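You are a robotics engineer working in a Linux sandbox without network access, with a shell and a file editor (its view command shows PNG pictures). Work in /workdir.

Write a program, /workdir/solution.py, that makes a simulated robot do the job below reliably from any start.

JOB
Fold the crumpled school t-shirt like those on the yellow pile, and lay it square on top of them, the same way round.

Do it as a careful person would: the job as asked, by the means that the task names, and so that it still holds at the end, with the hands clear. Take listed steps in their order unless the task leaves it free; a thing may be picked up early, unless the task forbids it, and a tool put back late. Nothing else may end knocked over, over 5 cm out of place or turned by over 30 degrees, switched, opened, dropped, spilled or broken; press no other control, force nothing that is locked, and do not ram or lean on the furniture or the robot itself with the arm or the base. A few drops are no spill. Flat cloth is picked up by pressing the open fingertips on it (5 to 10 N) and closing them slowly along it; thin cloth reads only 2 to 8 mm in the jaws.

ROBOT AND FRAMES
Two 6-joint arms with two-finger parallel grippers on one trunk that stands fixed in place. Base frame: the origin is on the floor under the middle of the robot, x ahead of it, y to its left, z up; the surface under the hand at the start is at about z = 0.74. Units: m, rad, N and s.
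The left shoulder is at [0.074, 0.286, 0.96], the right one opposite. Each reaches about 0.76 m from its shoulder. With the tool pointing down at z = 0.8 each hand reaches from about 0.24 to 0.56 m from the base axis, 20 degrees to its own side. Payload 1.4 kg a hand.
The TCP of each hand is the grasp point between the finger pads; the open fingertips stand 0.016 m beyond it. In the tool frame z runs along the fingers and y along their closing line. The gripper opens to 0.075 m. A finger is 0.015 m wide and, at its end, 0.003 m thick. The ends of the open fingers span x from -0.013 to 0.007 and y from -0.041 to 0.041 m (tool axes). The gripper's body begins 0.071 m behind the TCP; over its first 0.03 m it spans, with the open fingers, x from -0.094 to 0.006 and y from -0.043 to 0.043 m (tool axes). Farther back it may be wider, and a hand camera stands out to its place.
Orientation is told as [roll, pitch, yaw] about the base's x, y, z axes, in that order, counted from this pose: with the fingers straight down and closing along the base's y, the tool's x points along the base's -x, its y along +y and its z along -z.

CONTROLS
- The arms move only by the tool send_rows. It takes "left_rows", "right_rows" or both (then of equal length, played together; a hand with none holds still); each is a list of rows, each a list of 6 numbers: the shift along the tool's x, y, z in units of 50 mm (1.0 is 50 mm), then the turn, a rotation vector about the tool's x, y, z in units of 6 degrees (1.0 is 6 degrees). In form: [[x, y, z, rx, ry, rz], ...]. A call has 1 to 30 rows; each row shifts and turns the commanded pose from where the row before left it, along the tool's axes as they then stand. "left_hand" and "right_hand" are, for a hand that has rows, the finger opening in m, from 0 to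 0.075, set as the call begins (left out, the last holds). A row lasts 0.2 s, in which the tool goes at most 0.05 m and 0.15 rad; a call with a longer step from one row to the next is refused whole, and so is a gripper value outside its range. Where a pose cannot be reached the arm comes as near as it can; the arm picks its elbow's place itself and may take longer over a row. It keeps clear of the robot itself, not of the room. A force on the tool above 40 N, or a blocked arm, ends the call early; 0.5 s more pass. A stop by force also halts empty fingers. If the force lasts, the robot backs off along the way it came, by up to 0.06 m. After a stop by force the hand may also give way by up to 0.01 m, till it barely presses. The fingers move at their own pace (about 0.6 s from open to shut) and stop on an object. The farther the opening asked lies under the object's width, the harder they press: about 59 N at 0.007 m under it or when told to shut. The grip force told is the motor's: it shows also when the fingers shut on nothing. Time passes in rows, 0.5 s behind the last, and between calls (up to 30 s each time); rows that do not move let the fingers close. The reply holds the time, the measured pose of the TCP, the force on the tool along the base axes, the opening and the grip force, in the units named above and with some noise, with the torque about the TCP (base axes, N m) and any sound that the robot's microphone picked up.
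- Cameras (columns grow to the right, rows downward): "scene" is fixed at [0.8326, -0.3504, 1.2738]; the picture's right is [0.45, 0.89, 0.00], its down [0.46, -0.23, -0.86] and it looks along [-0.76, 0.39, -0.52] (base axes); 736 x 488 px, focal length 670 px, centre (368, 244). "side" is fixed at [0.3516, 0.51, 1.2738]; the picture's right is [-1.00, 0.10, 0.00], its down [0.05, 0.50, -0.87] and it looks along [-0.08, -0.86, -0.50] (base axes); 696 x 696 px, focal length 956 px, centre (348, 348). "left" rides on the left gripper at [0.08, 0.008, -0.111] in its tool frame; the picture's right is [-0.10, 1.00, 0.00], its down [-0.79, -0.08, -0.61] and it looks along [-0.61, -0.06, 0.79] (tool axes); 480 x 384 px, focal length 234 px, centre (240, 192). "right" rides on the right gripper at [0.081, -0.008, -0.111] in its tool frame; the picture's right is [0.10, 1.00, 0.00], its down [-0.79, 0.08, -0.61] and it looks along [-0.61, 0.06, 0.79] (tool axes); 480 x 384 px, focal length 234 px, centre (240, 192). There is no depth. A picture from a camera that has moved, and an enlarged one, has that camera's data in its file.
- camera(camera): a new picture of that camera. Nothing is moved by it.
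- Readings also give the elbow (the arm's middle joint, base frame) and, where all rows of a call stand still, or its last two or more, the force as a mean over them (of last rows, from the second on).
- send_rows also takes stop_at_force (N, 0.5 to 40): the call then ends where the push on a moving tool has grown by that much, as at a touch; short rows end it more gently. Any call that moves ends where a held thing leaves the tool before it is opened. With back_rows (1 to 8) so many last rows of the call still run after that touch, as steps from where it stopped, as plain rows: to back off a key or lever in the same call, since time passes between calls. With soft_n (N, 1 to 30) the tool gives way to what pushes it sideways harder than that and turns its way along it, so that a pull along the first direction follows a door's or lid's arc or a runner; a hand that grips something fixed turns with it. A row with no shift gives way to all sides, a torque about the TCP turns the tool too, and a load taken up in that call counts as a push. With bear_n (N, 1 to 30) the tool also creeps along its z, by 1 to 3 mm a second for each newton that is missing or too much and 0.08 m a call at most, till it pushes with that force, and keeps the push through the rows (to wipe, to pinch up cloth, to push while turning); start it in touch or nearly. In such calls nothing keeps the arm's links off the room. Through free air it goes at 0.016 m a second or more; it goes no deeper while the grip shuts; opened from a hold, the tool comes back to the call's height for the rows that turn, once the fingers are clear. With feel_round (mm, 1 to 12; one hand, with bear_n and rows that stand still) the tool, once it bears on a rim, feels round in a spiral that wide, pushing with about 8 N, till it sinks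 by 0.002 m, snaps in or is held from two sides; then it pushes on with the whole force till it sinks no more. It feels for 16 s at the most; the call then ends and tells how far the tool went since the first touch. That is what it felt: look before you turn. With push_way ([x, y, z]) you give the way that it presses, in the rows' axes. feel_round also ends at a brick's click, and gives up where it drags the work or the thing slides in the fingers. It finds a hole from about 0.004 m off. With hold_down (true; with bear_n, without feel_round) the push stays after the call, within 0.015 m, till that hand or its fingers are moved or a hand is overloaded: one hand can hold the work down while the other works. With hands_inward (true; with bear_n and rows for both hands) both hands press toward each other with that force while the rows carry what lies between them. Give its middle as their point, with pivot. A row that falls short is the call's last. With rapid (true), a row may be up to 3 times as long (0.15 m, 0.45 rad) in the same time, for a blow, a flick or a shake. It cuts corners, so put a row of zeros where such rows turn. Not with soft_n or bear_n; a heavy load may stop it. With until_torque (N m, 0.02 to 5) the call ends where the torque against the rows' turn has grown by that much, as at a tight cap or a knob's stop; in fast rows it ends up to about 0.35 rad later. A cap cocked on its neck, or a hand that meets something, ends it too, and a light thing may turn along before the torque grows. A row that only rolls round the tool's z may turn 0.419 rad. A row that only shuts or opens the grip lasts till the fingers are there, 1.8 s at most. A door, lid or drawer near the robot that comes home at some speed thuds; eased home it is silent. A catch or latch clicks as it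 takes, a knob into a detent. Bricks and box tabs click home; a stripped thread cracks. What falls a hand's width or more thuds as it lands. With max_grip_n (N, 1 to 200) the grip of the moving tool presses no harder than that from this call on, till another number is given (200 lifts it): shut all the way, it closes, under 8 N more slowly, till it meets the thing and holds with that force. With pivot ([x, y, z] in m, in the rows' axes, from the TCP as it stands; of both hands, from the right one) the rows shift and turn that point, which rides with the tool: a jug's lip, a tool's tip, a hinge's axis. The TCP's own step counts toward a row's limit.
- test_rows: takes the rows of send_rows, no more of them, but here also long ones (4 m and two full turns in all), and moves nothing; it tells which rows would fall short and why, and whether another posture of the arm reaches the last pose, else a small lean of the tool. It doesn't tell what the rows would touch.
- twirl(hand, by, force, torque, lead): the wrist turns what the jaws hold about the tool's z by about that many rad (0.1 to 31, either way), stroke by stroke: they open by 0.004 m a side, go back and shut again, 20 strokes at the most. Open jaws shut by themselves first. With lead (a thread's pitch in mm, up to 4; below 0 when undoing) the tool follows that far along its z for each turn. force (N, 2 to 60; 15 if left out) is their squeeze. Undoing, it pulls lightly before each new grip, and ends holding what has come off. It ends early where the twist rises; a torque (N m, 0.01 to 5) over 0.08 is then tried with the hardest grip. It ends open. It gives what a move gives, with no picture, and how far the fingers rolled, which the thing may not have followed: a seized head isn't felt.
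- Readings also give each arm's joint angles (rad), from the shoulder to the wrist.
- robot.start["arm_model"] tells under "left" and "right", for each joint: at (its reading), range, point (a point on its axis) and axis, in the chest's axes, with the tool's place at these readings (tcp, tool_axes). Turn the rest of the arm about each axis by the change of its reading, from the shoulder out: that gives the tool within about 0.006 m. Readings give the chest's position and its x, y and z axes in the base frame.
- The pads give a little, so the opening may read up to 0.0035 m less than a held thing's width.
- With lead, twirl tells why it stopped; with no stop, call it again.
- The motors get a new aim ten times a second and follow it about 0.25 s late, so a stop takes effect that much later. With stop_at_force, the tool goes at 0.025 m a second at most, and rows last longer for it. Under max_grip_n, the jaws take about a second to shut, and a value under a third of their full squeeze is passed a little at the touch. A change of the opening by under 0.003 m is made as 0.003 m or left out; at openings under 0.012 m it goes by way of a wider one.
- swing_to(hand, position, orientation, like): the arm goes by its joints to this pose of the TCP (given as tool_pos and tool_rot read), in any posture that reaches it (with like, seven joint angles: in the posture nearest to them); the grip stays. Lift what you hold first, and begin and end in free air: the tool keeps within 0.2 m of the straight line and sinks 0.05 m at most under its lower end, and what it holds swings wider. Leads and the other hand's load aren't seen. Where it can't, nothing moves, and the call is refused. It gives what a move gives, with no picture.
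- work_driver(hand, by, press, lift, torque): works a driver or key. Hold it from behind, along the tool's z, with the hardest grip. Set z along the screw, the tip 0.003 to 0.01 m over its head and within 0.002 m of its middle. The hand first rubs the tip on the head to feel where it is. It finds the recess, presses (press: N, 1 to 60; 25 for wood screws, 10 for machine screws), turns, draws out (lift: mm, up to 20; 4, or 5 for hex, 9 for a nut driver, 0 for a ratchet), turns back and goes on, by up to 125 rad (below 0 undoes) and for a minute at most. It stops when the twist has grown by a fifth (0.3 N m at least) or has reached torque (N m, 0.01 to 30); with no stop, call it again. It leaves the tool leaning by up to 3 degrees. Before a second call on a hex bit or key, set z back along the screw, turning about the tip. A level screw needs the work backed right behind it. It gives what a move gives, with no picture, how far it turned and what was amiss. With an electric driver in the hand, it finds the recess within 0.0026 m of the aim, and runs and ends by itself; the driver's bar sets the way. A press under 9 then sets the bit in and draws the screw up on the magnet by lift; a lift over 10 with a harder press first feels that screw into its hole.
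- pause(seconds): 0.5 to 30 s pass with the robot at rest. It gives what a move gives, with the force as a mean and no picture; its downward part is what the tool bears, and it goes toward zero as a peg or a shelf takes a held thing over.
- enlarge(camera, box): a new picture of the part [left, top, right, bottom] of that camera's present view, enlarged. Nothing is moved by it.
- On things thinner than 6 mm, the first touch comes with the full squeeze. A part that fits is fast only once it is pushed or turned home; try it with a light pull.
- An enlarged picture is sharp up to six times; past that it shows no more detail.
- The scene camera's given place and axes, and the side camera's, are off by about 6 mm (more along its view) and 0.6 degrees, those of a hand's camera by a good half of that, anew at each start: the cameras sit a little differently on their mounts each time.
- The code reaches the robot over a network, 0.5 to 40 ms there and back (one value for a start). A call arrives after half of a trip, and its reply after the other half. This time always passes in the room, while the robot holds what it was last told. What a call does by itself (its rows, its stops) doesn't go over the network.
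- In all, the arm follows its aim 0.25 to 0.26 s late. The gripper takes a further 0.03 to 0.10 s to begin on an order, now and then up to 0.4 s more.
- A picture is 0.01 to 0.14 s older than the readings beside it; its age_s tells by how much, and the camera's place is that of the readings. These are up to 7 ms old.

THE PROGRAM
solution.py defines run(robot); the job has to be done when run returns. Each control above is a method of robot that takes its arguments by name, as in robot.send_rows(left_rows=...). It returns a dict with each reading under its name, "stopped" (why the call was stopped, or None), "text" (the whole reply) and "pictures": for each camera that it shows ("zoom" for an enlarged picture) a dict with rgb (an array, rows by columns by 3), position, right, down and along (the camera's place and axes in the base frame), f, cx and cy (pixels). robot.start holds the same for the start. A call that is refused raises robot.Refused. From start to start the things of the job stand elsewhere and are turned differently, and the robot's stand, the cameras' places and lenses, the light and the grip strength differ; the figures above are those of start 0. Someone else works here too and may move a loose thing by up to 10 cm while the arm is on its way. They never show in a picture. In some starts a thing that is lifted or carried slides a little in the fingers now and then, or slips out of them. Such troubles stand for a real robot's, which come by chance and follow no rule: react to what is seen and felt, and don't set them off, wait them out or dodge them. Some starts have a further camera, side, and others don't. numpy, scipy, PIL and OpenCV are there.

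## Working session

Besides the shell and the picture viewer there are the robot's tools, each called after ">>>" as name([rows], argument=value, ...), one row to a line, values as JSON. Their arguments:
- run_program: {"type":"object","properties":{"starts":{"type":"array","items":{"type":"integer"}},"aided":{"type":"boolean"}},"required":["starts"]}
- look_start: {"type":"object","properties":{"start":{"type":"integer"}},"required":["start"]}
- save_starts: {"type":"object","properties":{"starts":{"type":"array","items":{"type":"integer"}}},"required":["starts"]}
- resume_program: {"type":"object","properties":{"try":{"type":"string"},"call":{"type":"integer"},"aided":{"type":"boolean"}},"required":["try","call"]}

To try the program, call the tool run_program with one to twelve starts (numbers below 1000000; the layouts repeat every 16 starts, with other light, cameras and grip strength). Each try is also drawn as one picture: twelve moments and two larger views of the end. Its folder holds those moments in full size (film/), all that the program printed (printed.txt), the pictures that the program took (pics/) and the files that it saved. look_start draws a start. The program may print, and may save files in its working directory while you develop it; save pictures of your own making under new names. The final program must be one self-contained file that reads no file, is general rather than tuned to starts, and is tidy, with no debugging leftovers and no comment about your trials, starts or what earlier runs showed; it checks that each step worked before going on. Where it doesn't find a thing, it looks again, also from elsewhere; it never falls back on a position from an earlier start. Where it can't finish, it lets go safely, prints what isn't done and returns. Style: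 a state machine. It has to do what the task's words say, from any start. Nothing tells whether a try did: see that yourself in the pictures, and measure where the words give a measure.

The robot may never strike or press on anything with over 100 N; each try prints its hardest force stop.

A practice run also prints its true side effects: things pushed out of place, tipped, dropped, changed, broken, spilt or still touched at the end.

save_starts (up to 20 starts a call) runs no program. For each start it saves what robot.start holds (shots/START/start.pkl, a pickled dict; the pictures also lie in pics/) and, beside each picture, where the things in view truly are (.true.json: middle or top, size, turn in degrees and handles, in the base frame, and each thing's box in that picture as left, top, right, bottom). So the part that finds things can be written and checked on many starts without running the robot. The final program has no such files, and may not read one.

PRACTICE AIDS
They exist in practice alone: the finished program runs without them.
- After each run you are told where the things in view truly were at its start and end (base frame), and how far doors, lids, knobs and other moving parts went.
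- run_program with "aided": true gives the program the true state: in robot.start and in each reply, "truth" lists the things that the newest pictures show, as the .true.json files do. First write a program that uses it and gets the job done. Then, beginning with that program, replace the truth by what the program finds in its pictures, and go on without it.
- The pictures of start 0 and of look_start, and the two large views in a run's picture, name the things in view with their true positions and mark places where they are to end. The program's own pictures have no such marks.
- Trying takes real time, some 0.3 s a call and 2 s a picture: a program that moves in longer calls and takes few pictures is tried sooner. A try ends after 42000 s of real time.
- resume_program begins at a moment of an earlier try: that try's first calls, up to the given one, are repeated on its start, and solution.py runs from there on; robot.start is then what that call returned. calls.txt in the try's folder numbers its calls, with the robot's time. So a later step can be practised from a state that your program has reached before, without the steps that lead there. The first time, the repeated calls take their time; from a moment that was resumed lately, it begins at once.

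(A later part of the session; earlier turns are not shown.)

```bash
cd /workdir && cat dev/src/30_move.py
```

```text
# ---------------------------------------------------------------- moving

# The radius of gyration of the folded shirt.
GYRATION = 0.08
# Openings of shut fingers: below the first they have lost the cloth, and above the second they have it safely.
EMPTY, FIRM = 0.0011, 0.0016
PARKED = {hand: np.array([0.25 * side, 0.0, 1.75, 1.35, 0.0, 0.0]) for hand, side in SIDE.items()}


class Setback(Exception):
    """A step did not work out; the job lets go and takes stock anew."""


class Hands:
    """Moves both arms along true fingertip poses and takes their pictures."""

    def __init__(self, robot):
        self.robot = robot
        self.arms = {hand: Arm(hand, robot.start) for hand in SIDE}
        self.lookouts, self.bundle, self.time = {}, None, 0.0

    def __getitem__(self, hand):
        return self.arms[hand]

    def send(self, aims, grip=None, touching=False, **options):
        """Play commanded poses, one a row, and check the hold; returns how many ran, up to one that fell short."""
        length = len(next(iter(aims.values()))[0])
        for first in range(0, length, 30):
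            call = dict(options)
            for hand, (places, axes) in aims.items():
                arm = self.arms[hand]
                p = np.r_[[arm.aim[0]], places[first:first + 30]]
                R = np.r_[[arm.aim[1]], axes[first:first + 30]]
                shifts = np.einsum('nji,nj->ni', R[:-1], np.diff(p, axis=0)) / 0.05
                turns = Rotation.from_matrix(np.swapaxes(R[:-1], 1, 2) @ R[1:]).as_rotvec() / np.radians(6)
                call[hand + '_rows'] = np.hstack([shifts, turns]).tolist()
                if grip and hand in grip:
                    call[hand + '_hand'] = float(grip[hand])
                    arm.holding &= grip[hand] == 0
            try:
                reply = self.robot.send_rows(**call)
            except self.robot.Refused as refusal:
                raise Setback('a move was refused: %s' % refusal)
            self.time = reply['time']
            for hand, (places, axes) in aims.items():
                self.arms[hand].aim = places[:first + 30][-1], axes[:first + 30][-1]
            for arm in self.arms.values():
                arm.note(reply)
            short = re.search(r'row (\d+)', ' '.join(note for name, note in reply.items() if 'out of reach' in name))
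            self.trace_call(call, reply)  # DEV
            if short or reply['stopped'] or first + 30 >= length:
                for hand in aims:
                    self._follow(self.arms[hand], bool(short or reply['stopped']), touching)
            for arm in self.arms.values():
                if arm.holding and arm.width < EMPTY:
                    arm.holding = False
                    raise Setback('the shirt slipped from the fingers')
            if reply['stopped']:
                raise Setback('a move was stopped: %s' % reply['stopped'])
            if short:
                return first + int(short[1])
        return length

    @staticmethod
    def _follow(arm, cut_short, touching):
        """Keep the commanded pose in step with the robot's, which a stop or a push shifts."""
        if touching and not cut_short:
            arm.unsure = True
            return
        share = 1.0 if cut_short or arm.unsure else 0.4
        lag = Rotation.from_matrix(arm.read[1] @ arm.aim[1].T).as_rotvec()
        arm.aim = arm.aim[0] + share * (arm.read[0] - arm.aim[0]), turn(share * lag) @ arm.aim[1]
        arm.unsure = cut_short

    def play(self, aims, step=0.048, swing=0.145, hold=0, skips=4, **options):
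        """Follow commanded poses, slower near full stretch; a few that fall short are skipped."""
        paths, costs = {}, []
        for hand, (places, axes) in aims.items():
            aim = self.arms[hand].aim
            paths[hand] = places, turns = np.r_[[aim[0]], places], Rotation.from_matrix(np.r_[[aim[1]], axes])
            bends = np.maximum(inverse(hand, places, turns.as_matrix())[0][:, 2] - FORE_BEND, 0.2)
            costs += [np.linalg.norm(np.diff(places, axis=0), axis=1) / step,
                      (turns[:-1].inv() * turns[1:]).magnitude() / swing, np.abs(np.diff(1 / bends)) / 0.3]
        clock = np.r_[0, np.cumsum(np.max(costs, 0) + 1e-6)]
        ticks = np.r_[np.linspace(0, clock[-1], int(np.ceil(clock[-1])) + 1)[1:], [clock[-1]] * hold]
        rows = {hand: (resampled(ticks, clock, places), Slerp(clock, turns)(ticks).as_matrix())
                for hand, (places, turns) in paths.items()}
        done = self.send(rows, **options)
        arrived = all(self.arms[hand].is_near(places[-1], axes[-1]) for hand, (places, axes) in rows.items())
        if done < len(ticks) - hold and not arrived:
            if not skips:
                raise Setback('a move fell short')
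            onwards = min(done + 1, len(ticks) - 1)
            self.play({hand: (places[onwards:], axes[onwards:]) for hand, (places, axes) in rows.items()},
                      step, swing, hold, skips - 1, **options)

    def glide(self, paths, **options):
        """Follow true fingertip poses."""
        self.play({hand: self.arms[hand].command(np.reshape(tips, (-1, 3)), np.reshape(axes, (-1, 3, 3)))
                   for hand, (tips, axes) in paths.items()}, **options)

    def stay(self, hands, rows=1, **options):
        aims = {hand: tuple(np.repeat(half[None], rows, 0) for half in self.arms[hand].aim) for hand in hands}
        self.send(aims, **options)

    def course(self, hand, points, turns, tilts, firm, other):
        """Fingertip poses through points, turned and tilted about as given; exactly so if firm is None."""
        pose = self.arms[hand].pose
        points = np.r_[[pose[0]], np.reshape(points, (-1, 3))]
        shares = np.linspace(0, 1, len(points))[1:]
        yaw, tilt = yaw_and_lean(pose[1])
        turns = np.r_[0, turns * shares if np.isscalar(turns) else turns]
        tilts = np.r_[[tilt], np.broadcast_to(tilts, (len(shares), 2))]
        marks = np.linspace(0, len(shares), 3 * len(shares) + 1)[1:]
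        path = resampled(marks, np.arange(len(points)), np.c_[points, turns, tilts])
        tips, yaws, tilts = path[:, :3], yaw + path[:, 3], path[:, 4:]
        if firm is None:
            return tips, posed(yaws, tilts)
        return tips, self.arms[hand].axes_along(pose[1], tips, yaws, tilts, firm, other)

    def carry(self, routes, turns=0.0, tilts=(0.0, 0.0), firm=0.3, leans=None, **options):
        """Take the fingertips through points; the tools turn, and tilt from their leans, as the reach allows."""
        paths, order = {}, list(routes)
        for hand in order + order[:-1]:
            other = self.arms[OTHER[hand]]
            body = None if other.hand in routes else other.balls
            if other.hand in paths:
                body = balls(other.hand, other.solve(*paths[other.hand])[0])
            wanted = tilts + leans[hand] if leans else tilts
            paths[hand] = self.course(hand, routes[hand], turns, wanted, firm, body)
        self.glide(paths, **options)

    def hang(self, goals, shares=(0.05, 0.35, 0.75, 1), rises=(0.25, 0.6, 0.9, 1)):
        """Lift the shirt with both hands to two places, never drawing them farther apart than at either end."""
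        tips = {hand: arm.tip for hand, arm in self.arms.items()}
        middle, line = (tips['left'] + tips['right']) / 2, (tips['left'] - tips['right'])[:2]
        new_middle, new_line = (goals['left'] + goals['right']) / 2, (goals['left'] - goals['right'])[:2]
        swing = wrap(bearing(new_line) - np.pi / 2) - wrap(bearing(line) - np.pi / 2)
        shares, rises = np.array(shares), np.array(rises)
        halves = (np.linalg.norm(line) * (1 - shares) + np.linalg.norm(new_line) * shares) / 2
        centres = middle[:2] + shares[:, None] * (new_middle - middle)[:2]
        offsets = halves[:, None] * heading(bearing(line) + shares * swing)
        self.carry({hand: at(centres + side * offsets, tips[hand][2] + rises * (goals[hand][2] - tips[hand][2]))
                    for hand, side in SIDE.items()}, swing * shares, firm=0.05)

    def lay_crease(self, routes, out, tilt=0.6, leans=None):
        """Bring a held crease down along routes, tilt it outwards, and leave it with a stroke that flattens it."""
        tilts = -out * np.minimum(np.linspace(0, tilt + 0.2, len(routes['left'])), tilt)[:, None]
        self.carry(routes, tilts=tilts, firm=6, leans=leans, step=0.04)
        self.stay(routes, grip={hand: 0.025 for hand in routes}, touching=True)
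        stroke = at(np.outer([0.02, 0.025], out), [0.012, 0.09])
        self.carry({hand: route[-1] + stroke for hand, route in routes.items()},
                   tilts=tilts[-1], firm=2, leans=leans, step=0.04)

    def stretch(self, longest):
        """Draw the hands apart step by step till the cloth holds them back; returns the length between them."""
        left, right = self.arms['left'], self.arms['right']
        line = unit(left.tip - right.tip)
        lag = 0.0
        while lag < 0.014 and np.linalg.norm(left.tip - right.tip) < longest:
            wider = {hand: self.arms[hand].pose[0] + 0.018 * side * line for hand, side in SIDE.items()}
            self.carry(wider, touching=True)
            lag = (left.aim[0] - left.read[0] - right.aim[0] + right.read[0]) @ line
        left.unsure = right.unsure = False
        return np.linalg.norm(left.tip - right.tip) - 0.3 * lag

    def travel(self, goals, **options):
        """Go by the joints to joint angles, on the shortest of several ways that keeps the arms clear."""
        now = {hand: arm.joints for hand, arm in self.arms.items()}
        last = {**now, **goals}
        free = [hand for hand in SIDE if not self.arms[hand].holding]
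        parked = {**now, **{hand: PARKED[hand] for hand in free}}

        def aside(posture, swing, lift):
            return {hand: q + np.array([swing * SIDE[hand], -lift, 0, lift / 2, 0, 0]) * (hand in free)
                    for hand, q in posture.items()}

        def legs(one, two):
            return [[two]] + [[{**one, hand: two[hand]}, two] for hand in SIDE]

        plans = legs(now, last) + [out + back for out in legs(now, parked) for back in legs(parked, last)]
        for detour in ((0.15, 0), (0.4, 0), (0, 0.25), (0.3, 0.25)):
            leave, come = aside(now, *detour), aside(last, *detour)
            plans += [[leave, last], [come, last], [leave, come, last]]
        aims = min((self._passage([now] + plan) for plan in plans), key=rating)[1]
        self.play({hand: aim for hand, aim in aims.items() if hand in goals or np.ptp(aim[0], axis=0).max() > 0.01},
                  step=0.07, swing=0.26, rapid=True, **options)

    def _passage(self, postures):
        """The cost of going through postures of both arms without sinking low, and the commanded poses on the way."""
        shares, aims, ways, faults = np.linspace(0, 1, 17)[:, None], {}, {}, 0
        for hand, arm in self.arms.items():
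            q = np.concatenate([one[hand] + shares * (two[hand] - one[hand])
                                for one, two in zip(postures, postures[1:])])
            places, axes = forward(hand, q)[:2]
            places[:, 2] = np.maximum(places[:, 2], min(places[0, 2], places[-1, 2], TABLE + 0.18))
            aims[hand], (ways[hand], inside) = (places[1:], axes[1:]), inverse(hand, places, axes)
            faults += shortfall(np.minimum(own_gap(hand, ways[hand], arm.relief), inside / 10), 0.002)
        gaps = gap_between(*(balls(hand, ways[hand]) for hand in SIDE))
        length = np.abs(np.diff(np.hstack(list(ways.values())), axis=0)).max(1).sum()
        return length + 1500 * (faults + shortfall(gaps, CLEARANCE)) + 100 * shortfall(gaps, 0.025), aims

    def stand_aside(self, hands):
        """Park empty hands high up before their own shoulders."""
        self.rise(hands)
        self.travel({hand: PARKED[hand] for hand in hands})

    def rise(self, hands, height=TABLE + 0.11, **options):
        """Lift hands straight out of the cloth."""
        low = [hand for hand in hands if self.arms[hand].pose[0][2] < height - 0.01]
        if low:
            self.carry({hand: at(self.arms[hand].pose[0], height) for hand in low}, **options)

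    def let_go(self, hands, opening=0.03):
        if hands:
            self.stay(hands, grip={hand: opening for hand in hands}, touching=True)
            self.rise(hands)

    def view(self, hand):
        view = View(hand, self.robot.camera(camera=hand)['pictures'][hand], self.arms)
        if self.arms[hand].white is not None:
            view.classify(self.arms[hand].white)
        return view

    def _lookouts(self, hand):
        """Many high postures of an arm, with the place and axes of its camera."""
        if hand not in self.lookouts:
            q = np.random.default_rng(0).uniform([-1.1, -0.5, 0.6, 0.9, -0.6, -1.95], [1.1, 0.9, 1.9, 1.46, 0.6, 1.95],
                                                 (9000, 6))
            p, R = forward(hand, q)[:2]
            good = (p[:, 2] > TABLE + 0.2) & (R[:, 2, 2] < -0.7) & (np.abs(p[:, 1]) < 0.66)
            good &= own_gap(hand, q, self.arms[hand].relief) > 0.02
            side = SIDE[hand]
            axes = np.array([[-0.1 * side, 0.995, 0], [-0.785, -0.079 * side, -0.615], [-0.612, -0.061 * side, 0.789]])
            self.lookouts[hand] = q[good], p[good] + R[good] @ HAND_CAMERA, axes @ np.swapaxes(R[good], 1, 2)
        return self.lookouts[hand]

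    def _best_lookout(self, hand, points, known, other, taken, focus):
        """The posture whose picture adds the most to what is known of these points, and shows all those in focus."""
        def gain(shown):
            return np.maximum(shown - known, 0).mean(1) + 0.3 * shown[:, focus].min(1, initial=1)

        q, places, axes = self._lookouts(hand)
        rays = points - places[:, None]
        local = rays @ np.swapaxes(axes, 1, 2)
        slopes = local[..., :2] / np.maximum(local[..., 2:], 1e-3) * [SIDE[hand], 1]
        cells = np.clip(slopes * 50 + 60, 0, 119).astype(int)
        clear = np.zeros((120, 120), np.uint8)
        clear[23:98, 13:108] = 1
        cv2.fillPoly(clear, [(GRIPPER_OUTLINE * 50 + 60).astype(np.int32)], 0)
        quality = grown(clear, -3)[cells[..., 1], cells[..., 0]] * (0.4 - 0.6 * unit(rays)[..., 2] ** 3)
        effort = np.abs(q - self.arms[hand].joints).max(1)
        for view in taken:
            effort += 10 * (np.linalg.norm(places - view.lens.position, axis=1) < 0.1)
        order = np.argsort(0.03 * effort - gain(quality))[:150]
        ways, room = unit(rays[order]), other - places[order, None]
        hidden = (np.linalg.norm(np.cross(ways[:, :, None], room[:, None]), axis=-1) < BALLS[:, 4] + 0.025).any(-1)
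        quality = quality[order] * ~hidden
        score = gain(quality) - 0.03 * effort[order]
        score += 10 * np.minimum(gap_between(balls(hand, q[order]), other) - 0.04, 0)
        return q[order[np.argmax(score)]], quality[np.argmax(score)]

    def look(self, points, hands=tuple(SIDE), rounds=3, least=1):
        """Views from empty hands that together show these points; if several are asked for, all show the middle."""
        self.rise(hands)
        known, views = np.zeros(len(points)), []
        focus = np.linalg.norm(points - points.mean(0), axis=1) < 0.08 * (least > 1)
        for _ in range(rounds):
            goals, expected = {}, known
            for hand in sorted(hands, key=lambda name: -SIDE[name] * points[:, 1].mean()):
                other = OTHER[hand]
                if other in goals:
                    body = balls(other, goals[other])
                elif other in hands:
                    body = balls(other, PARKED[other])
                else:
                    body = self.arms[other].balls
                goals[hand], quality = self._best_lookout(hand, points, 0.8 * expected, body, views, focus)
                expected = np.maximum(expected, quality)
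            self.travel(goals, grip={hand: OPEN for hand in hands}, hold=3)
            for view in map(self.view, hands):
                views.append(view)
                shown = ndimage.map_coordinates(view.clear, view.lens.project(points)[:, ::-1].T, order=0)
                known = np.maximum(known, shown * (0.4 - 0.6 * unit(points - view.lens.position)[:, 2] ** 3))
            if (known > 0.45).mean() >= 0.97 and len(views) >= least:
                break
        self.bundle.add(views)
        return views

    def pinch_poses(self, hand, spot, closing, slant, goal, turning, onwards, z):
        """Tool axes that reach a spot with level fingertips, best first; their joints (read, then true) and costs.

        The tool is to turn by so much on its way to a goal, or else to go onwards by a list of (shift, tilt).
        """
        yaws = np.radians(np.arange(0, 360, 15)) + bearing(closing)
        yaws, leans = (a.ravel() for a in np.meshgrid(yaws, np.radians(np.arange(-45, 46, 5))))
        R = posed(yaws, heading(yaws) * leans[:, None])
        cost = 1.5 * leans ** 2 + (wrap(yaws + np.pi / 2 - bearing(closing), np.pi) / slant) ** 2
        useful = (cost < 20) & (inverse(hand, at(spot, z + 0.05), R)[1] > -0.3)
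        R, cost = R[useful], cost[useful]
        shifts, tilts = map(np.array, zip((0 * UP, (0, 0)), (0.07 * UP, (0, 0)), *onwards))
        tips, axes = at(spot, z) + shifts, turn(at(-across(tilts), 0.0)) @ R[:, None]
        q, slack = self.arms[hand].solve(tips, axes)
        base = shoulder_axis(hand)[:2]
        roll = q[:, 0, 5] - turning + (0 if goal is None else bearing(goal[:2] - base) - bearing(spot - base))
        cost += (0.05 * (q[:, 0, 5] ** 2 + roll ** 2) + 5 * np.maximum(np.abs(roll) - 1.9, 0)
                 - 4 * np.clip(slack, -0.5, 0).sum(1))
        order = np.argsort(cost)
        order = order[slack[order, :2].min(1) > 0][:40]
        true = inverse(hand, tips - axes[order] @ FINGERTIP, axes[order])[0]
        return R[order], np.concatenate([q[order], true], 1), cost[order]

    def choose(self, grips, slant=0.6, goals=None, turning=0.0, onwards=(), z=TABLE):
        """The best (spot, tool axes) for one or both hands at their (spot, way inwards), and the cost."""
        poses = [self.pinch_poses(hand, spot, across(inward), slant, goals and goals[hand], turning, onwards, z)
                 for hand, (spot, inward) in grips.items()]
        axes, joints, costs = zip(*poses)
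        total = costs[0]
        if len(grips) > 1:
            one, two = grips
            gaps = gap_between(balls(one, joints[0][:, None]), balls(two, joints[1][None]))
            total = costs[0][:, None] + costs[1] + 120 * np.maximum(0.032 - gaps.min(-1), 0)
            total[gaps[..., :2].min(-1) < CLEARANCE] = np.inf
        if not np.isfinite(total).any():
            return None, np.inf
        picks = np.unravel_index(total.argmin(), total.shape)
        return {hand: (grips[hand][0], own[pick]) for hand, own, pick in zip(grips, axes, picks)}, total.min()

    def press(self, grasps, opening, force, z=TABLE, top=0.025):
        """Bring open fingertips over each (spot, axes), and press them on the cloth."""
        self.rise(list(grasps), z + 0.07)
        above = {hand: self.arms[hand].solve(at(spot, z + 0.07), R)[0] for hand, (spot, R) in grasps.items()}
        idle = [hand for hand in SIDE if hand not in grasps and not self.arms[hand].holding]
        if idle:
            above[idle[0]] = PARKED[idle[0]]
        self.travel(above, grip={hand: opening for hand in grasps})
        self.bear(grasps, force, z, top)

    def bear(self, grasps, force, z, top):
        """Come down from the top of the cloth to a height, and bear on it till the push shows."""
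        self.glide({hand: ([at(spot, z + top), at(spot, z + 0.004)], [R, R]) for hand, (spot, R) in grasps.items()},
                   step=0.025, touching=True)
        for _ in range(3):
            self.stay(grasps, 2, bear_n=force, touching=True)
            if min(self.arms[hand].push for hand in grasps) > 0.6 * force:
                break
        for hand in grasps:
            arm = self.arms[hand]
            arm.aim = at(arm.aim[0], arm.read[0][2] - 0.001 * force), arm.aim[1]

    def pinch(self, grasps, centre, opening=0.04, top=0.025, z=TABLE, least=FIRM):
        """Press open fingertips on the cloth and close them; a hand that gets too little tries again, farther in."""
        if grasps is None:
            raise Setback('the shirt is out of reach')
        self.press(grasps, opening, 6, z, top)
        for last in (False, True):
            self.stay(grasps, grip={hand: 0.0 for hand in grasps}, max_grip_n=50, touching=True)
            for hand in grasps:
                self.arms[hand].holding = self.arms[hand].width > (EMPTY if last else least)
            grasps = {hand: (spot + 0.007 * unit(centre - spot), R)
                      for hand, (spot, R) in grasps.items() if not self.arms[hand].holding}
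            if not grasps:
                return
            if last:
                raise Setback('the fingers shut on nothing')
            self.glide({hand: (at(spot, z + top), R) for hand, (spot, R) in grasps.items()}, hold=2,
                       grip={hand: opening for hand in grasps})
            self.bear(grasps, 9, z, top)

    def level_axes(self, hand, tips, turns, left):
        """Tool axes that keep both fingertips level through as many points as they can, turning so; and their cost.

        It costs what is given in left to stop at a point.
        """
        yaws = np.radians(np.arange(0, 360, 10))[:, None, None] + turns[:, None]
        leans = np.radians(np.arange(-48, 49, 4))
        R = posed(yaws + 0 * leans, heading(yaws) * leans[:, None])
        q, slack = self.arms[hand].solve(tips[:, None], R)
        slack[:, 0] = np.minimum(slack[:, 0], self.arms[hand].solve(tips[0] + 0.06 * UP, R[:, 0])[1])
        costs = np.where(slack > 0, 0.5 * leans ** 2 + 0.03 * q[..., 5] ** 2 + 2 * np.maximum(0.1 - slack, 0), np.inf)
        totals = np.maximum.accumulate(costs.min(2), 1) + left
        yaw, last = np.unravel_index(totals.argmin(), totals.shape)
        return R[yaw, np.arange(len(tips)), costs[yaw].argmin(1)][:last + 1], totals.min()

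    def shove(self, frames, z, force):
        """Press one open hand on the packet and slide it through frames; returns the last that the hand gets to."""
        turns, options = np.unwrap([frames[0].angle_to(frame) for frame in frames]), []
        left = np.linalg.norm([frames[-1].origin - frame.origin for frame in frames], axis=1)
        left += 0.1 * np.abs(turns[-1] - turns)
        shift = frames[0].local(frames[-1].origin)
        limits = (-0.065, -0.042), (0.05, 0.042)
        lever = np.clip(-GYRATION ** 2 * turns[-1] * across(shift) / (shift @ shift + 1e-5), *limits)
        for hand, offset in itertools.product(SIDE, (0, 0.02, 0.04, 0.06, 0.1)):
            hold = np.clip(lever + offset * unit(frames[-1].local(shoulder_axis(hand))), *limits)
            tips = at([frame.place(hold) for frame in frames], z)
            stops = 10 * left + (left > 0) + 2 * (left > 0.8 * left[0]) + offset * (3 + 60 * (left[0] - left))
            axes, cost = self.level_axes(hand, tips, turns, stops)
            options.append((cost, hand, tips[:len(axes)], axes))
        hand, tips, axes = min(options, key=rating)[1:]
        self.trace('shove', hand, len(tips), len(frames), np.r_[yaw_and_lean(axes[0])], np.r_[yaw_and_lean(axes[-1])], 'hold', frames[0].local(tips[0]), tips[-1], round(turns[-1], 2), shift)  # DEV
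        if len(tips) < 2:
            raise Setback('the folded shirt is out of reach')
        self.press({hand: (tips[0, :2], axes[0])}, OPEN, force, z, 0.035)
        sunk = self.arms[hand].pose[0][2] - z
        self.glide({hand: (tips[1:] + sunk * UP, axes[1:])}, step=0.03, swing=0.12, bear_n=force, touching=True)
        lag = np.clip(at(tips[-1] - self.arms[hand].tip, 0.0), -0.015, 0.015)
        self.glide({hand: (tips[-1] + sunk * UP + lag, axes[-1])}, bear_n=force, touching=True)
        self.rise([hand], z + 0.11, firm=2)
        return frames[len(tips) - 1]


def shortfall(gaps, wanted):
    """By how much the gaps on a way fall below what is wanted, and below those at its ends."""
    return max(min(wanted, gaps[0], gaps[-1]) - gaps.min(), 0)


def yaw_and_lean(R):
    """The yaw and lean from which posed gives these tool axes."""
    lean = unit(R[:2, 2]) * np.arctan2(np.linalg.norm(R[:2, 2]), -R[2, 2])
    return bearing(-(turn(at(across(lean), 0.0)) @ R)[:, 0]), lean
```

```bash
cd /workdir && cat dev/src/25_scene.py; cat dev/exp2.py; cat dev/devhooks.py; cat dev/ed.py
```

```text
# ---------------------------------------------------------------- the table and the pile

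# The gap between the pile and the folded shirt that waits to be drawn onto it.
BERTH_GAP = 0.032


def find_table(views, agreed):
    """Cells of the table's top, and those among them on which nothing but cloth lies."""
    votes = weight = 0
    for view in views:
        quality = view.quality(ROOM)
        votes = votes + quality * view.flat(view.cloth | view.pale & (view.light > 0.6), ROOM)
        weight = weight + quality
    labels, count = ndimage.label(grown(grown(votes > 0.55 * weight + 0.01, -4), 4))
    hits = np.bincount(ROOM.sample(labels, agreed, 0).astype(int), minlength=count + 2)
    bare = labels == 1 + np.argmax(hits[1:])
    table = ROOM.fill(cv2.convexHull(ROOM.outline(bare).astype(np.float32))[:, 0])
    return table, bare


def find_room(table, bare, cloth):
    """The free part of the table, bare or under the shirt, within reach and clear of other things; and those things."""
    free = bare | grown(cloth, 17) & table
    things = grown(grown(table & ~free & (shelf_distance(ROOM.xy) > 0.06), -10), 10)
    near = np.min([np.linalg.norm(ROOM.xy - shoulder_axis(hand)[:2], axis=-1) for hand in SIDE], 0) < 0.77
    return grown(grown(free, 5), -5) & near & ~grown(things, 22), things


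def depth_in(mask, grid):
    """How far each cell lies inside a mask; below zero outside it."""
    return grid.cell * (ndimage.distance_transform_edt(mask) - ndimage.distance_transform_edt(~mask))


class Frame:
    """A place and a direction on the table; its coordinates run along that way and to the left of it."""

    def __init__(self, origin, way):
        self.origin, self.way = np.array(origin, float), unit(way)

    @property
    def axes(self):
        return np.array([self.way, across(self.way)])

    def place(self, local):
        return self.origin + np.asarray(local) @ self.axes

    def above(self, local):
        """Points in the air from two coordinates and a height over the table."""
        local = np.asarray(local, float)
        return at(self.place(local[..., :2]), TABLE + local[..., 2])

    def routes(self, plan):
        return {hand: self.above(points) for hand, points in plan.items()}

    def local(self, xy):
        return (np.asarray(xy)[..., :2] - self.origin) @ self.axes.T

    def moved(self, shift, angle=0.0):
        """A copy that is shifted along its own axes and turned."""
        other = copy.copy(self)
        other.origin, other.way = self.place(shift), heading(bearing(self.way) + angle)
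        return other

    def angle_to(self, other):
        return wrap(bearing(other.way) - bearing(self.way))


def box(along, sideways):
    """The corners of a rectangle between two limits each way."""
    return np.array([(along[i], sideways[j]) for i, j in ((0, 0), (0, 1), (1, 1), (1, 0))], float)


def beaded(corners, step=0.01):
    """Evenly spaced points along a chain of corners."""
    corners = np.asarray(corners, float)
    lengths = np.r_[0, np.cumsum(np.linalg.norm(np.diff(corners, axis=0), axis=1))]
    return resampled(np.arange(0, lengths[-1], step), lengths, corners)


def spread_over(grid, mask, count=90):
    """About so many table points, evenly spread over a mask."""
    step = max(1, int(np.sqrt(mask.sum() / count)))
    return at(grid.xy[::step, ::step][mask[::step, ::step]], TABLE)


def points_in(polygon, margin=0.03):
    return spread_over(ROOM, grown(ROOM.fill(polygon), margin / ROOM.cell))


def find_sites(room, footprint, effort, angles):
    """For each angle, the (cost, frame) in which a footprint lies on the free table at the least effort; best first.

    The effort is told by a function; it is given one that turns the hands' local points into places in many frames.
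    """
    origins = ROOM.xy[::5, ::5][(room[::5, ::5] > 0) & (ROOM.xy[::5, ::5, 0] < 0.75)]
    footprint, sites = beaded(np.r_[footprint, footprint[:1]], 0.05), []
    footprint = np.r_[footprint, (footprint[::3] + footprint.mean(0)) / 2]
    for angle in angles:
        frame = Frame((0, 0), heading(angle))
        margins = ROOM.sample(room, origins[:, None] + frame.place(footprint), 0)
        costs = (8 * np.maximum(0.008 - margins, 0) + 0.03 * np.maximum(0.04 - margins, 0)).sum(1)
        costs += effort(lambda plan: {hand: at(origins, 0.0)[:, None] + route
                                      for hand, route in frame.routes(plan).items()})
        sites.append((costs.min(), Frame(origins[costs.argmin()], frame.way)))
    return sorted(sites, key=rating)


def rating(option):
    return option[0]


def uncrossed(plan):
    """The angles of a frame in which the left hand ends its route to the left of the right one."""
    return np.radians(np.arange(10, 171, 10)) - bearing(plan['left'][-1] - plan['right'][-1])


def abreast(profile, span):
    """Routes for both hands side by side, from a list of (way travelled, height); the left hand is at half the span."""
    return {hand: np.insert(np.array(profile, float), 1, side * span / 2, 1) for hand, side in SIDE.items()}


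def find_badge(views, near, within=0.08):
    """Where the lines of sight to the badge meet near a point, or None if no view shows it whole."""
    grid, weight = around(near, within + 0.03), 0.04
    normal, pull, count = weight * np.outer(UP, UP), weight * near[2] * UP, 0
    for view in views:
        labels = ndimage.label(grown(grown(view.flat(view.badge, grid, near[2]) > 0.5, -3), 3))[0]
        spots = [labels == label for label in np.unique(labels)[1:]]
        spots = [(np.linalg.norm(grid.xy[spot].mean(0) - near[:2]), spot)
                 for spot in spots if spot.sum() * grid.cell ** 2 > 0.0005]
        miss, spot = min(spots, key=rating, default=(np.inf, None))
        if miss < within and view.quality(grid, near[2])[grown(spot, 2)].min() > 0.15:
            way = unit(at(grid.xy[spot].mean(0), near[2]) - view.lens.position)
            sideways = np.eye(3) - np.outer(way, way)
            normal, pull, count = normal + sideways, pull + sideways @ view.lens.position, count + 1
    return np.linalg.solve(normal, pull) if count else None


class Packet(Frame):
    """Folded cloth seen from above: the rectangle round its middle, with the way along its length to the collar."""

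    def __init__(self, grid, mask, badge, top):
        cells, outline = grid.xy[mask], grid.outline(mask)
        chords = (np.roll(outline, 30, 0) - outline) @ (1, 1j)
        ways = heading(np.angle((chords ** 4 / (np.abs(chords) ** 3 + 1e-12)).sum()) / 4 + np.array([0, np.pi / 2]))
        low, high = np.percentile(cells @ ways.T, [2, 98], axis=0)
        super().__init__((low + high) / 2 @ ways, ways[np.argmax(high - low)])
        self.width, self.length = np.sort(high - low) / 0.96
        self.top = top
        self.fullness = len(cells) * grid.cell ** 2 / (self.length * self.width)
        self.overhang = (np.abs(self.local(outline)) - (self.length / 2, self.width / 2)).max()
        self.badge = None
        if badge is not None:
            self.way *= 1 if (self.local(badge)[0] < 0) == (self.length < 0.32) else -1
            self.badge = self.local(badge)

    def corners(self, margin=0.0):
        return self.place(box(*np.outer([self.length / 2 + margin, self.width / 2 + margin], [-1, 1])))

    def block(self, bottom=TABLE, margin=0.0):
        return np.r_[at(self.corners(margin), bottom), at(self.corners(margin), self.top + margin)]


def find_stack(views, near):
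    """The stack with a badge on top near a point, measured without its sides; None if there is no such thing."""
    badge = find_badge(views, near, 0.14)
    if badge is None:
        return None
    grid = around(badge, 0.26)
    chart = Map(views, grid, badge[2] - 0.004)
    chart.cloth &= Map(views, grid, TABLE + 0.008).cloth
    for blob in chart.blobs():
        if grid.sample(blob, badge[None])[0] > 0.5:
            return Packet(grid, blob, badge, badge[2])
    return None


def cloth_patches(views, table):
    chart = Map(views, ROOM, TABLE + 0.02)
    chart.cloth &= table
    return chart.blobs(0.015)


def find_pile(views, table):
    """The fullest rectangle with a badge on top among the patches of cloth."""
    stacks = [find_stack(views, at(ROOM.xy[blob].mean(0), TABLE + 0.04)) for blob in cloth_patches(views, table)]
    stacks = [stack for stack in stacks if stack and stack.fullness > 0.9]
    return max(stacks, key=lambda stack: stack.fullness, default=None)


def locate_on_pile(views, pile, packet, badge):
    """The pile and the packet on it, placed to fit the cloth and the badge in the views; and the share they miss."""
    packet = copy.copy(packet)
    packet.origin, packet.way, packet.top = badge[:2], pile.way, pile.top + 0.01
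    zones = [view.clear & view.cover([pile.block(TABLE, 0.12)]) for view in views]
    area = sum((view.clear & view.cover([pile.block()])).sum() for view in views)

    def both(change):
        return pile.moved(change[:2], 7 * change[2]), packet.moved(change[3:5], 7 * change[5]).moved(-packet.badge)

    def missed(below, above):
        return sum(((view.cover([below.block(), above.block(pile.top)]) != view.cloth) & zone).sum()
                   for view, zone in zip(views, zones)) / area

    def misfit(change):
        return missed(*both(change)) + 3 * np.abs(change[:3]).sum() + change[3:] ** 2 @ (500, 500, 5)

    change = np.zeros(6)
    for step in np.repeat([0.02, 0.01, 0.005, 0.0025], 4):
        change = min(change + step * np.r_[np.zeros((1, 6)), np.eye(6), -np.eye(6)], key=misfit)
    return *both(change), missed(*both(change))


def beyond(shift, angle):
    """A shift and a turn, each made longer by the slack that soft cloth takes up before it follows."""
    return shift + unit(shift) * min(np.linalg.norm(shift), 0.008), angle + np.clip(angle, -0.08, 0.08)


def find_berth(pile, packet):
    """Where the packet is to wait, its fold to the pile: beyond the collar, or off a corner if that is too far."""
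    base = shoulder_axis(nearer_hand(pile.origin))[:2]
    fold, side = pile.moved((pile.length / 2 + BERTH_GAP, 0)), np.sign(pile.local(base)[1])
    if np.linalg.norm(fold.origin - base) > 0.68:
        fold = pile.moved((pile.length / 2 + 0.011, side * (pile.width / 2 + 0.04)), side * np.pi / 4)
    return fold.moved((packet.length / 2, 0))


def way_round(pile, packet, berth):
    """Frames that take the packet round the pile to its berth."""
    shares, start, end = np.linspace(0, 1, 13), pile.local(packet.origin), pile.local(berth.origin)
    shift, angle = beyond(end - start, packet.angle_to(berth))
    line, askew = start + shares[:, None] * shift, angle * np.minimum(1.4 * shares, 1) - packet.angle_to(berth)
    keep_out = np.array([(pile.length + packet.length) / 2 + BERTH_GAP, pile.width + 0.07])
    keep_out = keep_out * (np.abs(end) / keep_out).max() + np.outer(np.minimum(0.07 * np.abs(askew), 0.035), (1, 0))
    line[1:] /= np.minimum((np.abs(line) / keep_out).max(1), 1)[1:, None]
    return [pile.moved(*step) for step in zip(line, pile.angle_to(berth) + askew)]
def run(robot): devhooks.drive(globals(),robot,setbacks=5,minutes=155,limit=150)
import time, pickle, os, numpy as np, cv2
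from PIL import Image
np.set_printoptions(precision=3, suppress=True, linewidth=220)
class Link:
    """counts calls, keeps the newest truth"""
    def __init__(s, robot, n=0):
        s.boxes={}; s.robot=robot; s.start=robot.start; s.Refused=robot.Refused; s.n=n; s.truth=None; s.last=None; s.t=robot.start.get('time',0); s.t0=time.time()
    def __getattr__(s,name):
        if name.startswith('__'): raise AttributeError(name)
        f=getattr(s.robot,name)
        def g(**k):
            t=time.time(); r=f(**k); s.n+=1; s.last=r if 'left_tool_pos' in r else s.last; s.real=time.time()-t
            s.dt=r.get('time',s.t)-s.t; s.t=r.get('time',s.t)
            for x in r.get('truth') or []:
                if 'neck' in x: s.truth=x
                elif x.get('name','').startswith('folded'): s.boxes[round(x['centre'][2],2)]=x['centre'][:2]+[x['yaw']]
            return r
        return g
def log(*a):
    with open('log.txt','a') as f: print(*a,file=f)
def trace(self,*a):
    r=getattr(self,'robot',None) or self.hands.robot
    log(f'[{r.n} {r.t:.0f}s {time.time()-r.t0:.0f}]',*a)
def trace_call(self,call,reply):
    r=self.robot
    notes=[(k,v) for k,v in reply.items() if isinstance(v,str) and k!='text']
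    s=' | '.join(f"{h[0]} n{len(call[h+'_rows'])} tip{self.arms[h].tip} lag{((self.arms[h].read[0]-self.arms[h].aim[0])*1000).round(0)} F{reply[h+'_force']} w{reply[h+'_width']}" for h in ('left','right') if h+'_rows' in call)
    log(f'   {r.n} {r.t:.1f}s dt{r.dt:.1f} real{r.real:.0f}',s,[k for k in call if not k.endswith('_rows')],notes or '')
def picture(chart,marks=(),mask=None,lines=()):
    im=np.clip(chart.colour*215,0,255).astype('u1'); g=chart.grid
    im=np.ascontiguousarray(im)
    m=chart.cloth if mask is None else mask
    cs=cv2.findContours(m.astype('u1'),cv2.RETR_LIST,cv2.CHAIN_APPROX_NONE)[0]
    cv2.drawContours(im,cs,-1,(255,255,255),1)
    for L,c in lines: cv2.polylines(im,[np.round(g.index(L)[:,::-1]).astype('i4')],True,c,1)
    for p,c in marks: cv2.circle(im,tuple(int(v) for v in g.index(p)[::-1]),3,c,-1)
    return np.ascontiguousarray(im[::-1,::-1])
def keep(self,name,chart,marks=(),mask=None,lines=()):
    r=self.hands.robot; marks=[(p,(255,0,255)) for p in marks]; t=r.truth
    if t:
        marks+=[(p,c) for p,c in zip(t['own_corners']+[t['neck']],[(255,0,0),(255,90,0),(0,0,255),(0,160,255),(0,0,0)])]
        trace(self,name,'truth',t['own_corners'],t['neck'],t['lies_open'],t['top_z'],r.boxes)
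    im=picture(chart,marks,mask,lines)
    cv2.putText(im,f'{os.path.basename(os.getcwd()).split("start")[-1]}:{r.n} {name}',(3,13),0,0.45,(0,255,0),1)
    Image.fromarray(im).save(f'm{r.n:04d}_{name}.png')
    views=[w.lens.__dict__|{'rgb':w.rgb,'clear':np.packbits(w.clear),'white':self.hands[w.lens.hand].white} for w in chart.views]
    if views: pickle.dump(dict(views=views,low=chart.grid.low,shape=chart.grid.shape,cell=chart.grid.cell,truth=t),open(f'm{r.n:04d}_{name}.pkl','wb'))
def snap(self,name):
    """enlarged views of the fixed cameras round the low hands"""
    r=self.hands.robot; tips=np.array([a.tip for a in self.hands.arms.values() if a.holding] or [np.r_[self.cloth.centre,0.76]]); c3=tips.mean(0); c3[2]=(c3[2]+0.74)/2
    for c in ('scene','side'):
        try:
            p=r.camera(camera=c)['pictures'][c]; im=np.asarray(p['rgb']); d=c3-np.array(p['position']); z=d@p['along']
            u,v,h=p['cx']+p['f']*(d@p['right'])/z,p['cy']+p['f']*(d@p['down'])/z,p['f']*0.27/z
            box=[int(max(u-h,0)),int(max(v-h*0.75,0)),int(min(u+h,im.shape[1])),int(min(v+h*0.75,im.shape[0]))]
            Image.fromarray(im).crop(box).resize((640,480),Image.LANCZOS).save(f's{r.n:04d}_{name}_{c}.jpg')
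        except Exception as e: log('snap',e)
def zoom(self,name,c3,half=0.17):
    r=self.hands.robot; p=r.camera(camera='scene')['pictures']['scene']; im=np.asarray(p['rgb']); d=np.array(c3)-np.array(p['position']); z=d@p['along']
    u,v,h=p['cx']+p['f']*(d@p['right'])/z,p['cy']+p['f']*(d@p['down'])/z,p['f']*half/z
    try:
        q=r.enlarge(camera='scene',box=[int(max(u-h,0)),int(max(v-h*0.75,0)),int(min(u+h,im.shape[1])),int(min(v+h*0.75,im.shape[0]))])['pictures']['zoom']
        Image.fromarray(np.asarray(q['rgb'])).resize((640,480),Image.LANCZOS).save(f's{r.n:04d}_{name}_scene.jpg')
    except Exception as e: log('zoom',e)
def install(ns):
    ns['Job'].zoom=zoom
    ns['Job'].snap=snap
    ns['Hands'].trace=trace; ns['Hands'].trace_call=trace_call; ns['Job'].trace=trace; ns['Job'].keep=keep
import glob, traceback, zlib, io
LATE=('take_stock','second_side','roll','stage','stack','square_up')
def load(ns,f):
    class U(pickle.Unpickler):
        def find_class(s,m,n): return ns[n] if n in ns and m not in('numpy','builtins','collections') and isinstance(ns[n],type) else super().find_class(m,n)
    job,name,n,truth=U(io.BytesIO(zlib.decompress(open(f,'rb').read()))).load()
    if job.cloth:
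        for v in job.cloth.chart.views+list(getattr(job,'views',[])): v.classify(job.hands[v.lens.hand].white)
    return job,name,n,truth
def drive(ns, robot, first=None, limit=90, setbacks=3, minutes=999, stop=(), prep=None, late=25):
    """runs the state machine, pickling the job before each state; picks a pickle up again when resumed"""
    link=Link(robot); job=None
    if robot.start.get('time',0)>0.01:
        for f in sorted(glob.glob('/workdir/runs/*/state_*.key'),reverse=True):
            k=pickle.load(open(f,'rb'))
            if abs(k['time']-robot.start['time'])<0.6 and all(np.allclose(k[h],robot.start.get(h+'_tool_pos',k[h]),atol=0.002) for h in('left','right')):
                job,name,link.n,link.truth=load(ns,f[:-4]+'.z'); job.hands.robot=link; log('resumed',f,robot.start['time']); break
        if job is None: print('no state'); return
    else: job=ns['Job'](link); name='survey'
    if prep: first=prep(job) or first
    state=getattr(job,first or name); n=0; seen=[]
    while state and n<limit and not (n and state.__name__ in stop):
        used=(time.time()-link.t0)/60
        if used>minutes+(late if state.__name__ in LATE else 0): break
        n+=1; trace(job,'STATE',state.__name__); seen.append(state.__name__)
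        try: dump(ns,job,state.__name__,link)
        except Exception: log(traceback.format_exc())
        try: state=state()
        except (ns['Setback'],ValueError,IndexError,TypeError) as e:
            if not isinstance(e,ns['Setback']): log(traceback.format_exc())
            setbacks-=1; trace(job,'SETBACK',state.__name__,e); seen.append('!'); state=job.recover
            if setbacks<0: break
        except Exception:
            log(traceback.format_exc()); print(traceback.format_exc()[-300:]); break
    dump(ns,job,state.__name__ if state else 'end',link)
    if state is None:
        try: job.finish(); zoom(job,'end',np.r_[job.pile.origin,job.pile.top])
        except Exception: log(traceback.format_exc())
    trace(job,'END',state and state.__name__,job.undone); log('PATH',' '.join(x for x in seen if x!='take_stock')); print(state and state.__name__,job.undone); return job
def dump(ns,job,name,link):
    if not link.last: return
    import sys,types,copy,copyreg
    mod=ns['__name__']; old=sys.modules.get(mod); fake=types.ModuleType(mod); fake.__dict__.update(ns); sys.modules[mod]=fake
    r=job.hands.robot; job.hands.robot=None; lo=job.hands.lookouts; job.hands.lookouts={}
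    class P(pickle.Pickler):
        def reducer_override(s,o):
            if type(o).__name__=='View': return (copyreg.__newobj__,(type(o),),{k:o.__dict__[k] for k in('lens','rgb','clear')})
            if type(o).__name__=='Grid': return (ns['Grid'],(o.low,o.low+(np.array(o.shape)-0.5)*o.cell,o.cell))
            return NotImplemented
    try:
        b=io.BytesIO(); P(b).dump((job,name,link.n,link.truth)); open(f'state_{link.n:04d}_{name}.z','wb').write(zlib.compress(b.getvalue(),1))
        pickle.dump({'time':link.last['time'],**{h:link.last[h+'_tool_pos'] for h in('left','right')}},open(f'state_{link.n:04d}_{name}.key','wb'))
    finally:
        job.hands.robot=r; job.hands.lookouts=lo
        if old is None: del sys.modules[mod]
        else: sys.modules[mod]=old
def sub(name,*pairs):
    p=[f for f in __import__('glob').glob('/workdir/dev/src/*.py') if name in f.split('/')[-1]][0] if '/' not in name else name
    s=open(p).read()
    for a,b in zip(pairs[::2],pairs[1::2]):
        if isinstance(a,tuple):
            i=s.index(a[0]); j=s.index(a[1],i) if a[1] else len(s); s=s[:i]+b+s[j:]
        else:
            assert s.count(a)==1,(s.count(a),a); s=s.replace(a,b)
    open(p,'w').write(s)
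```

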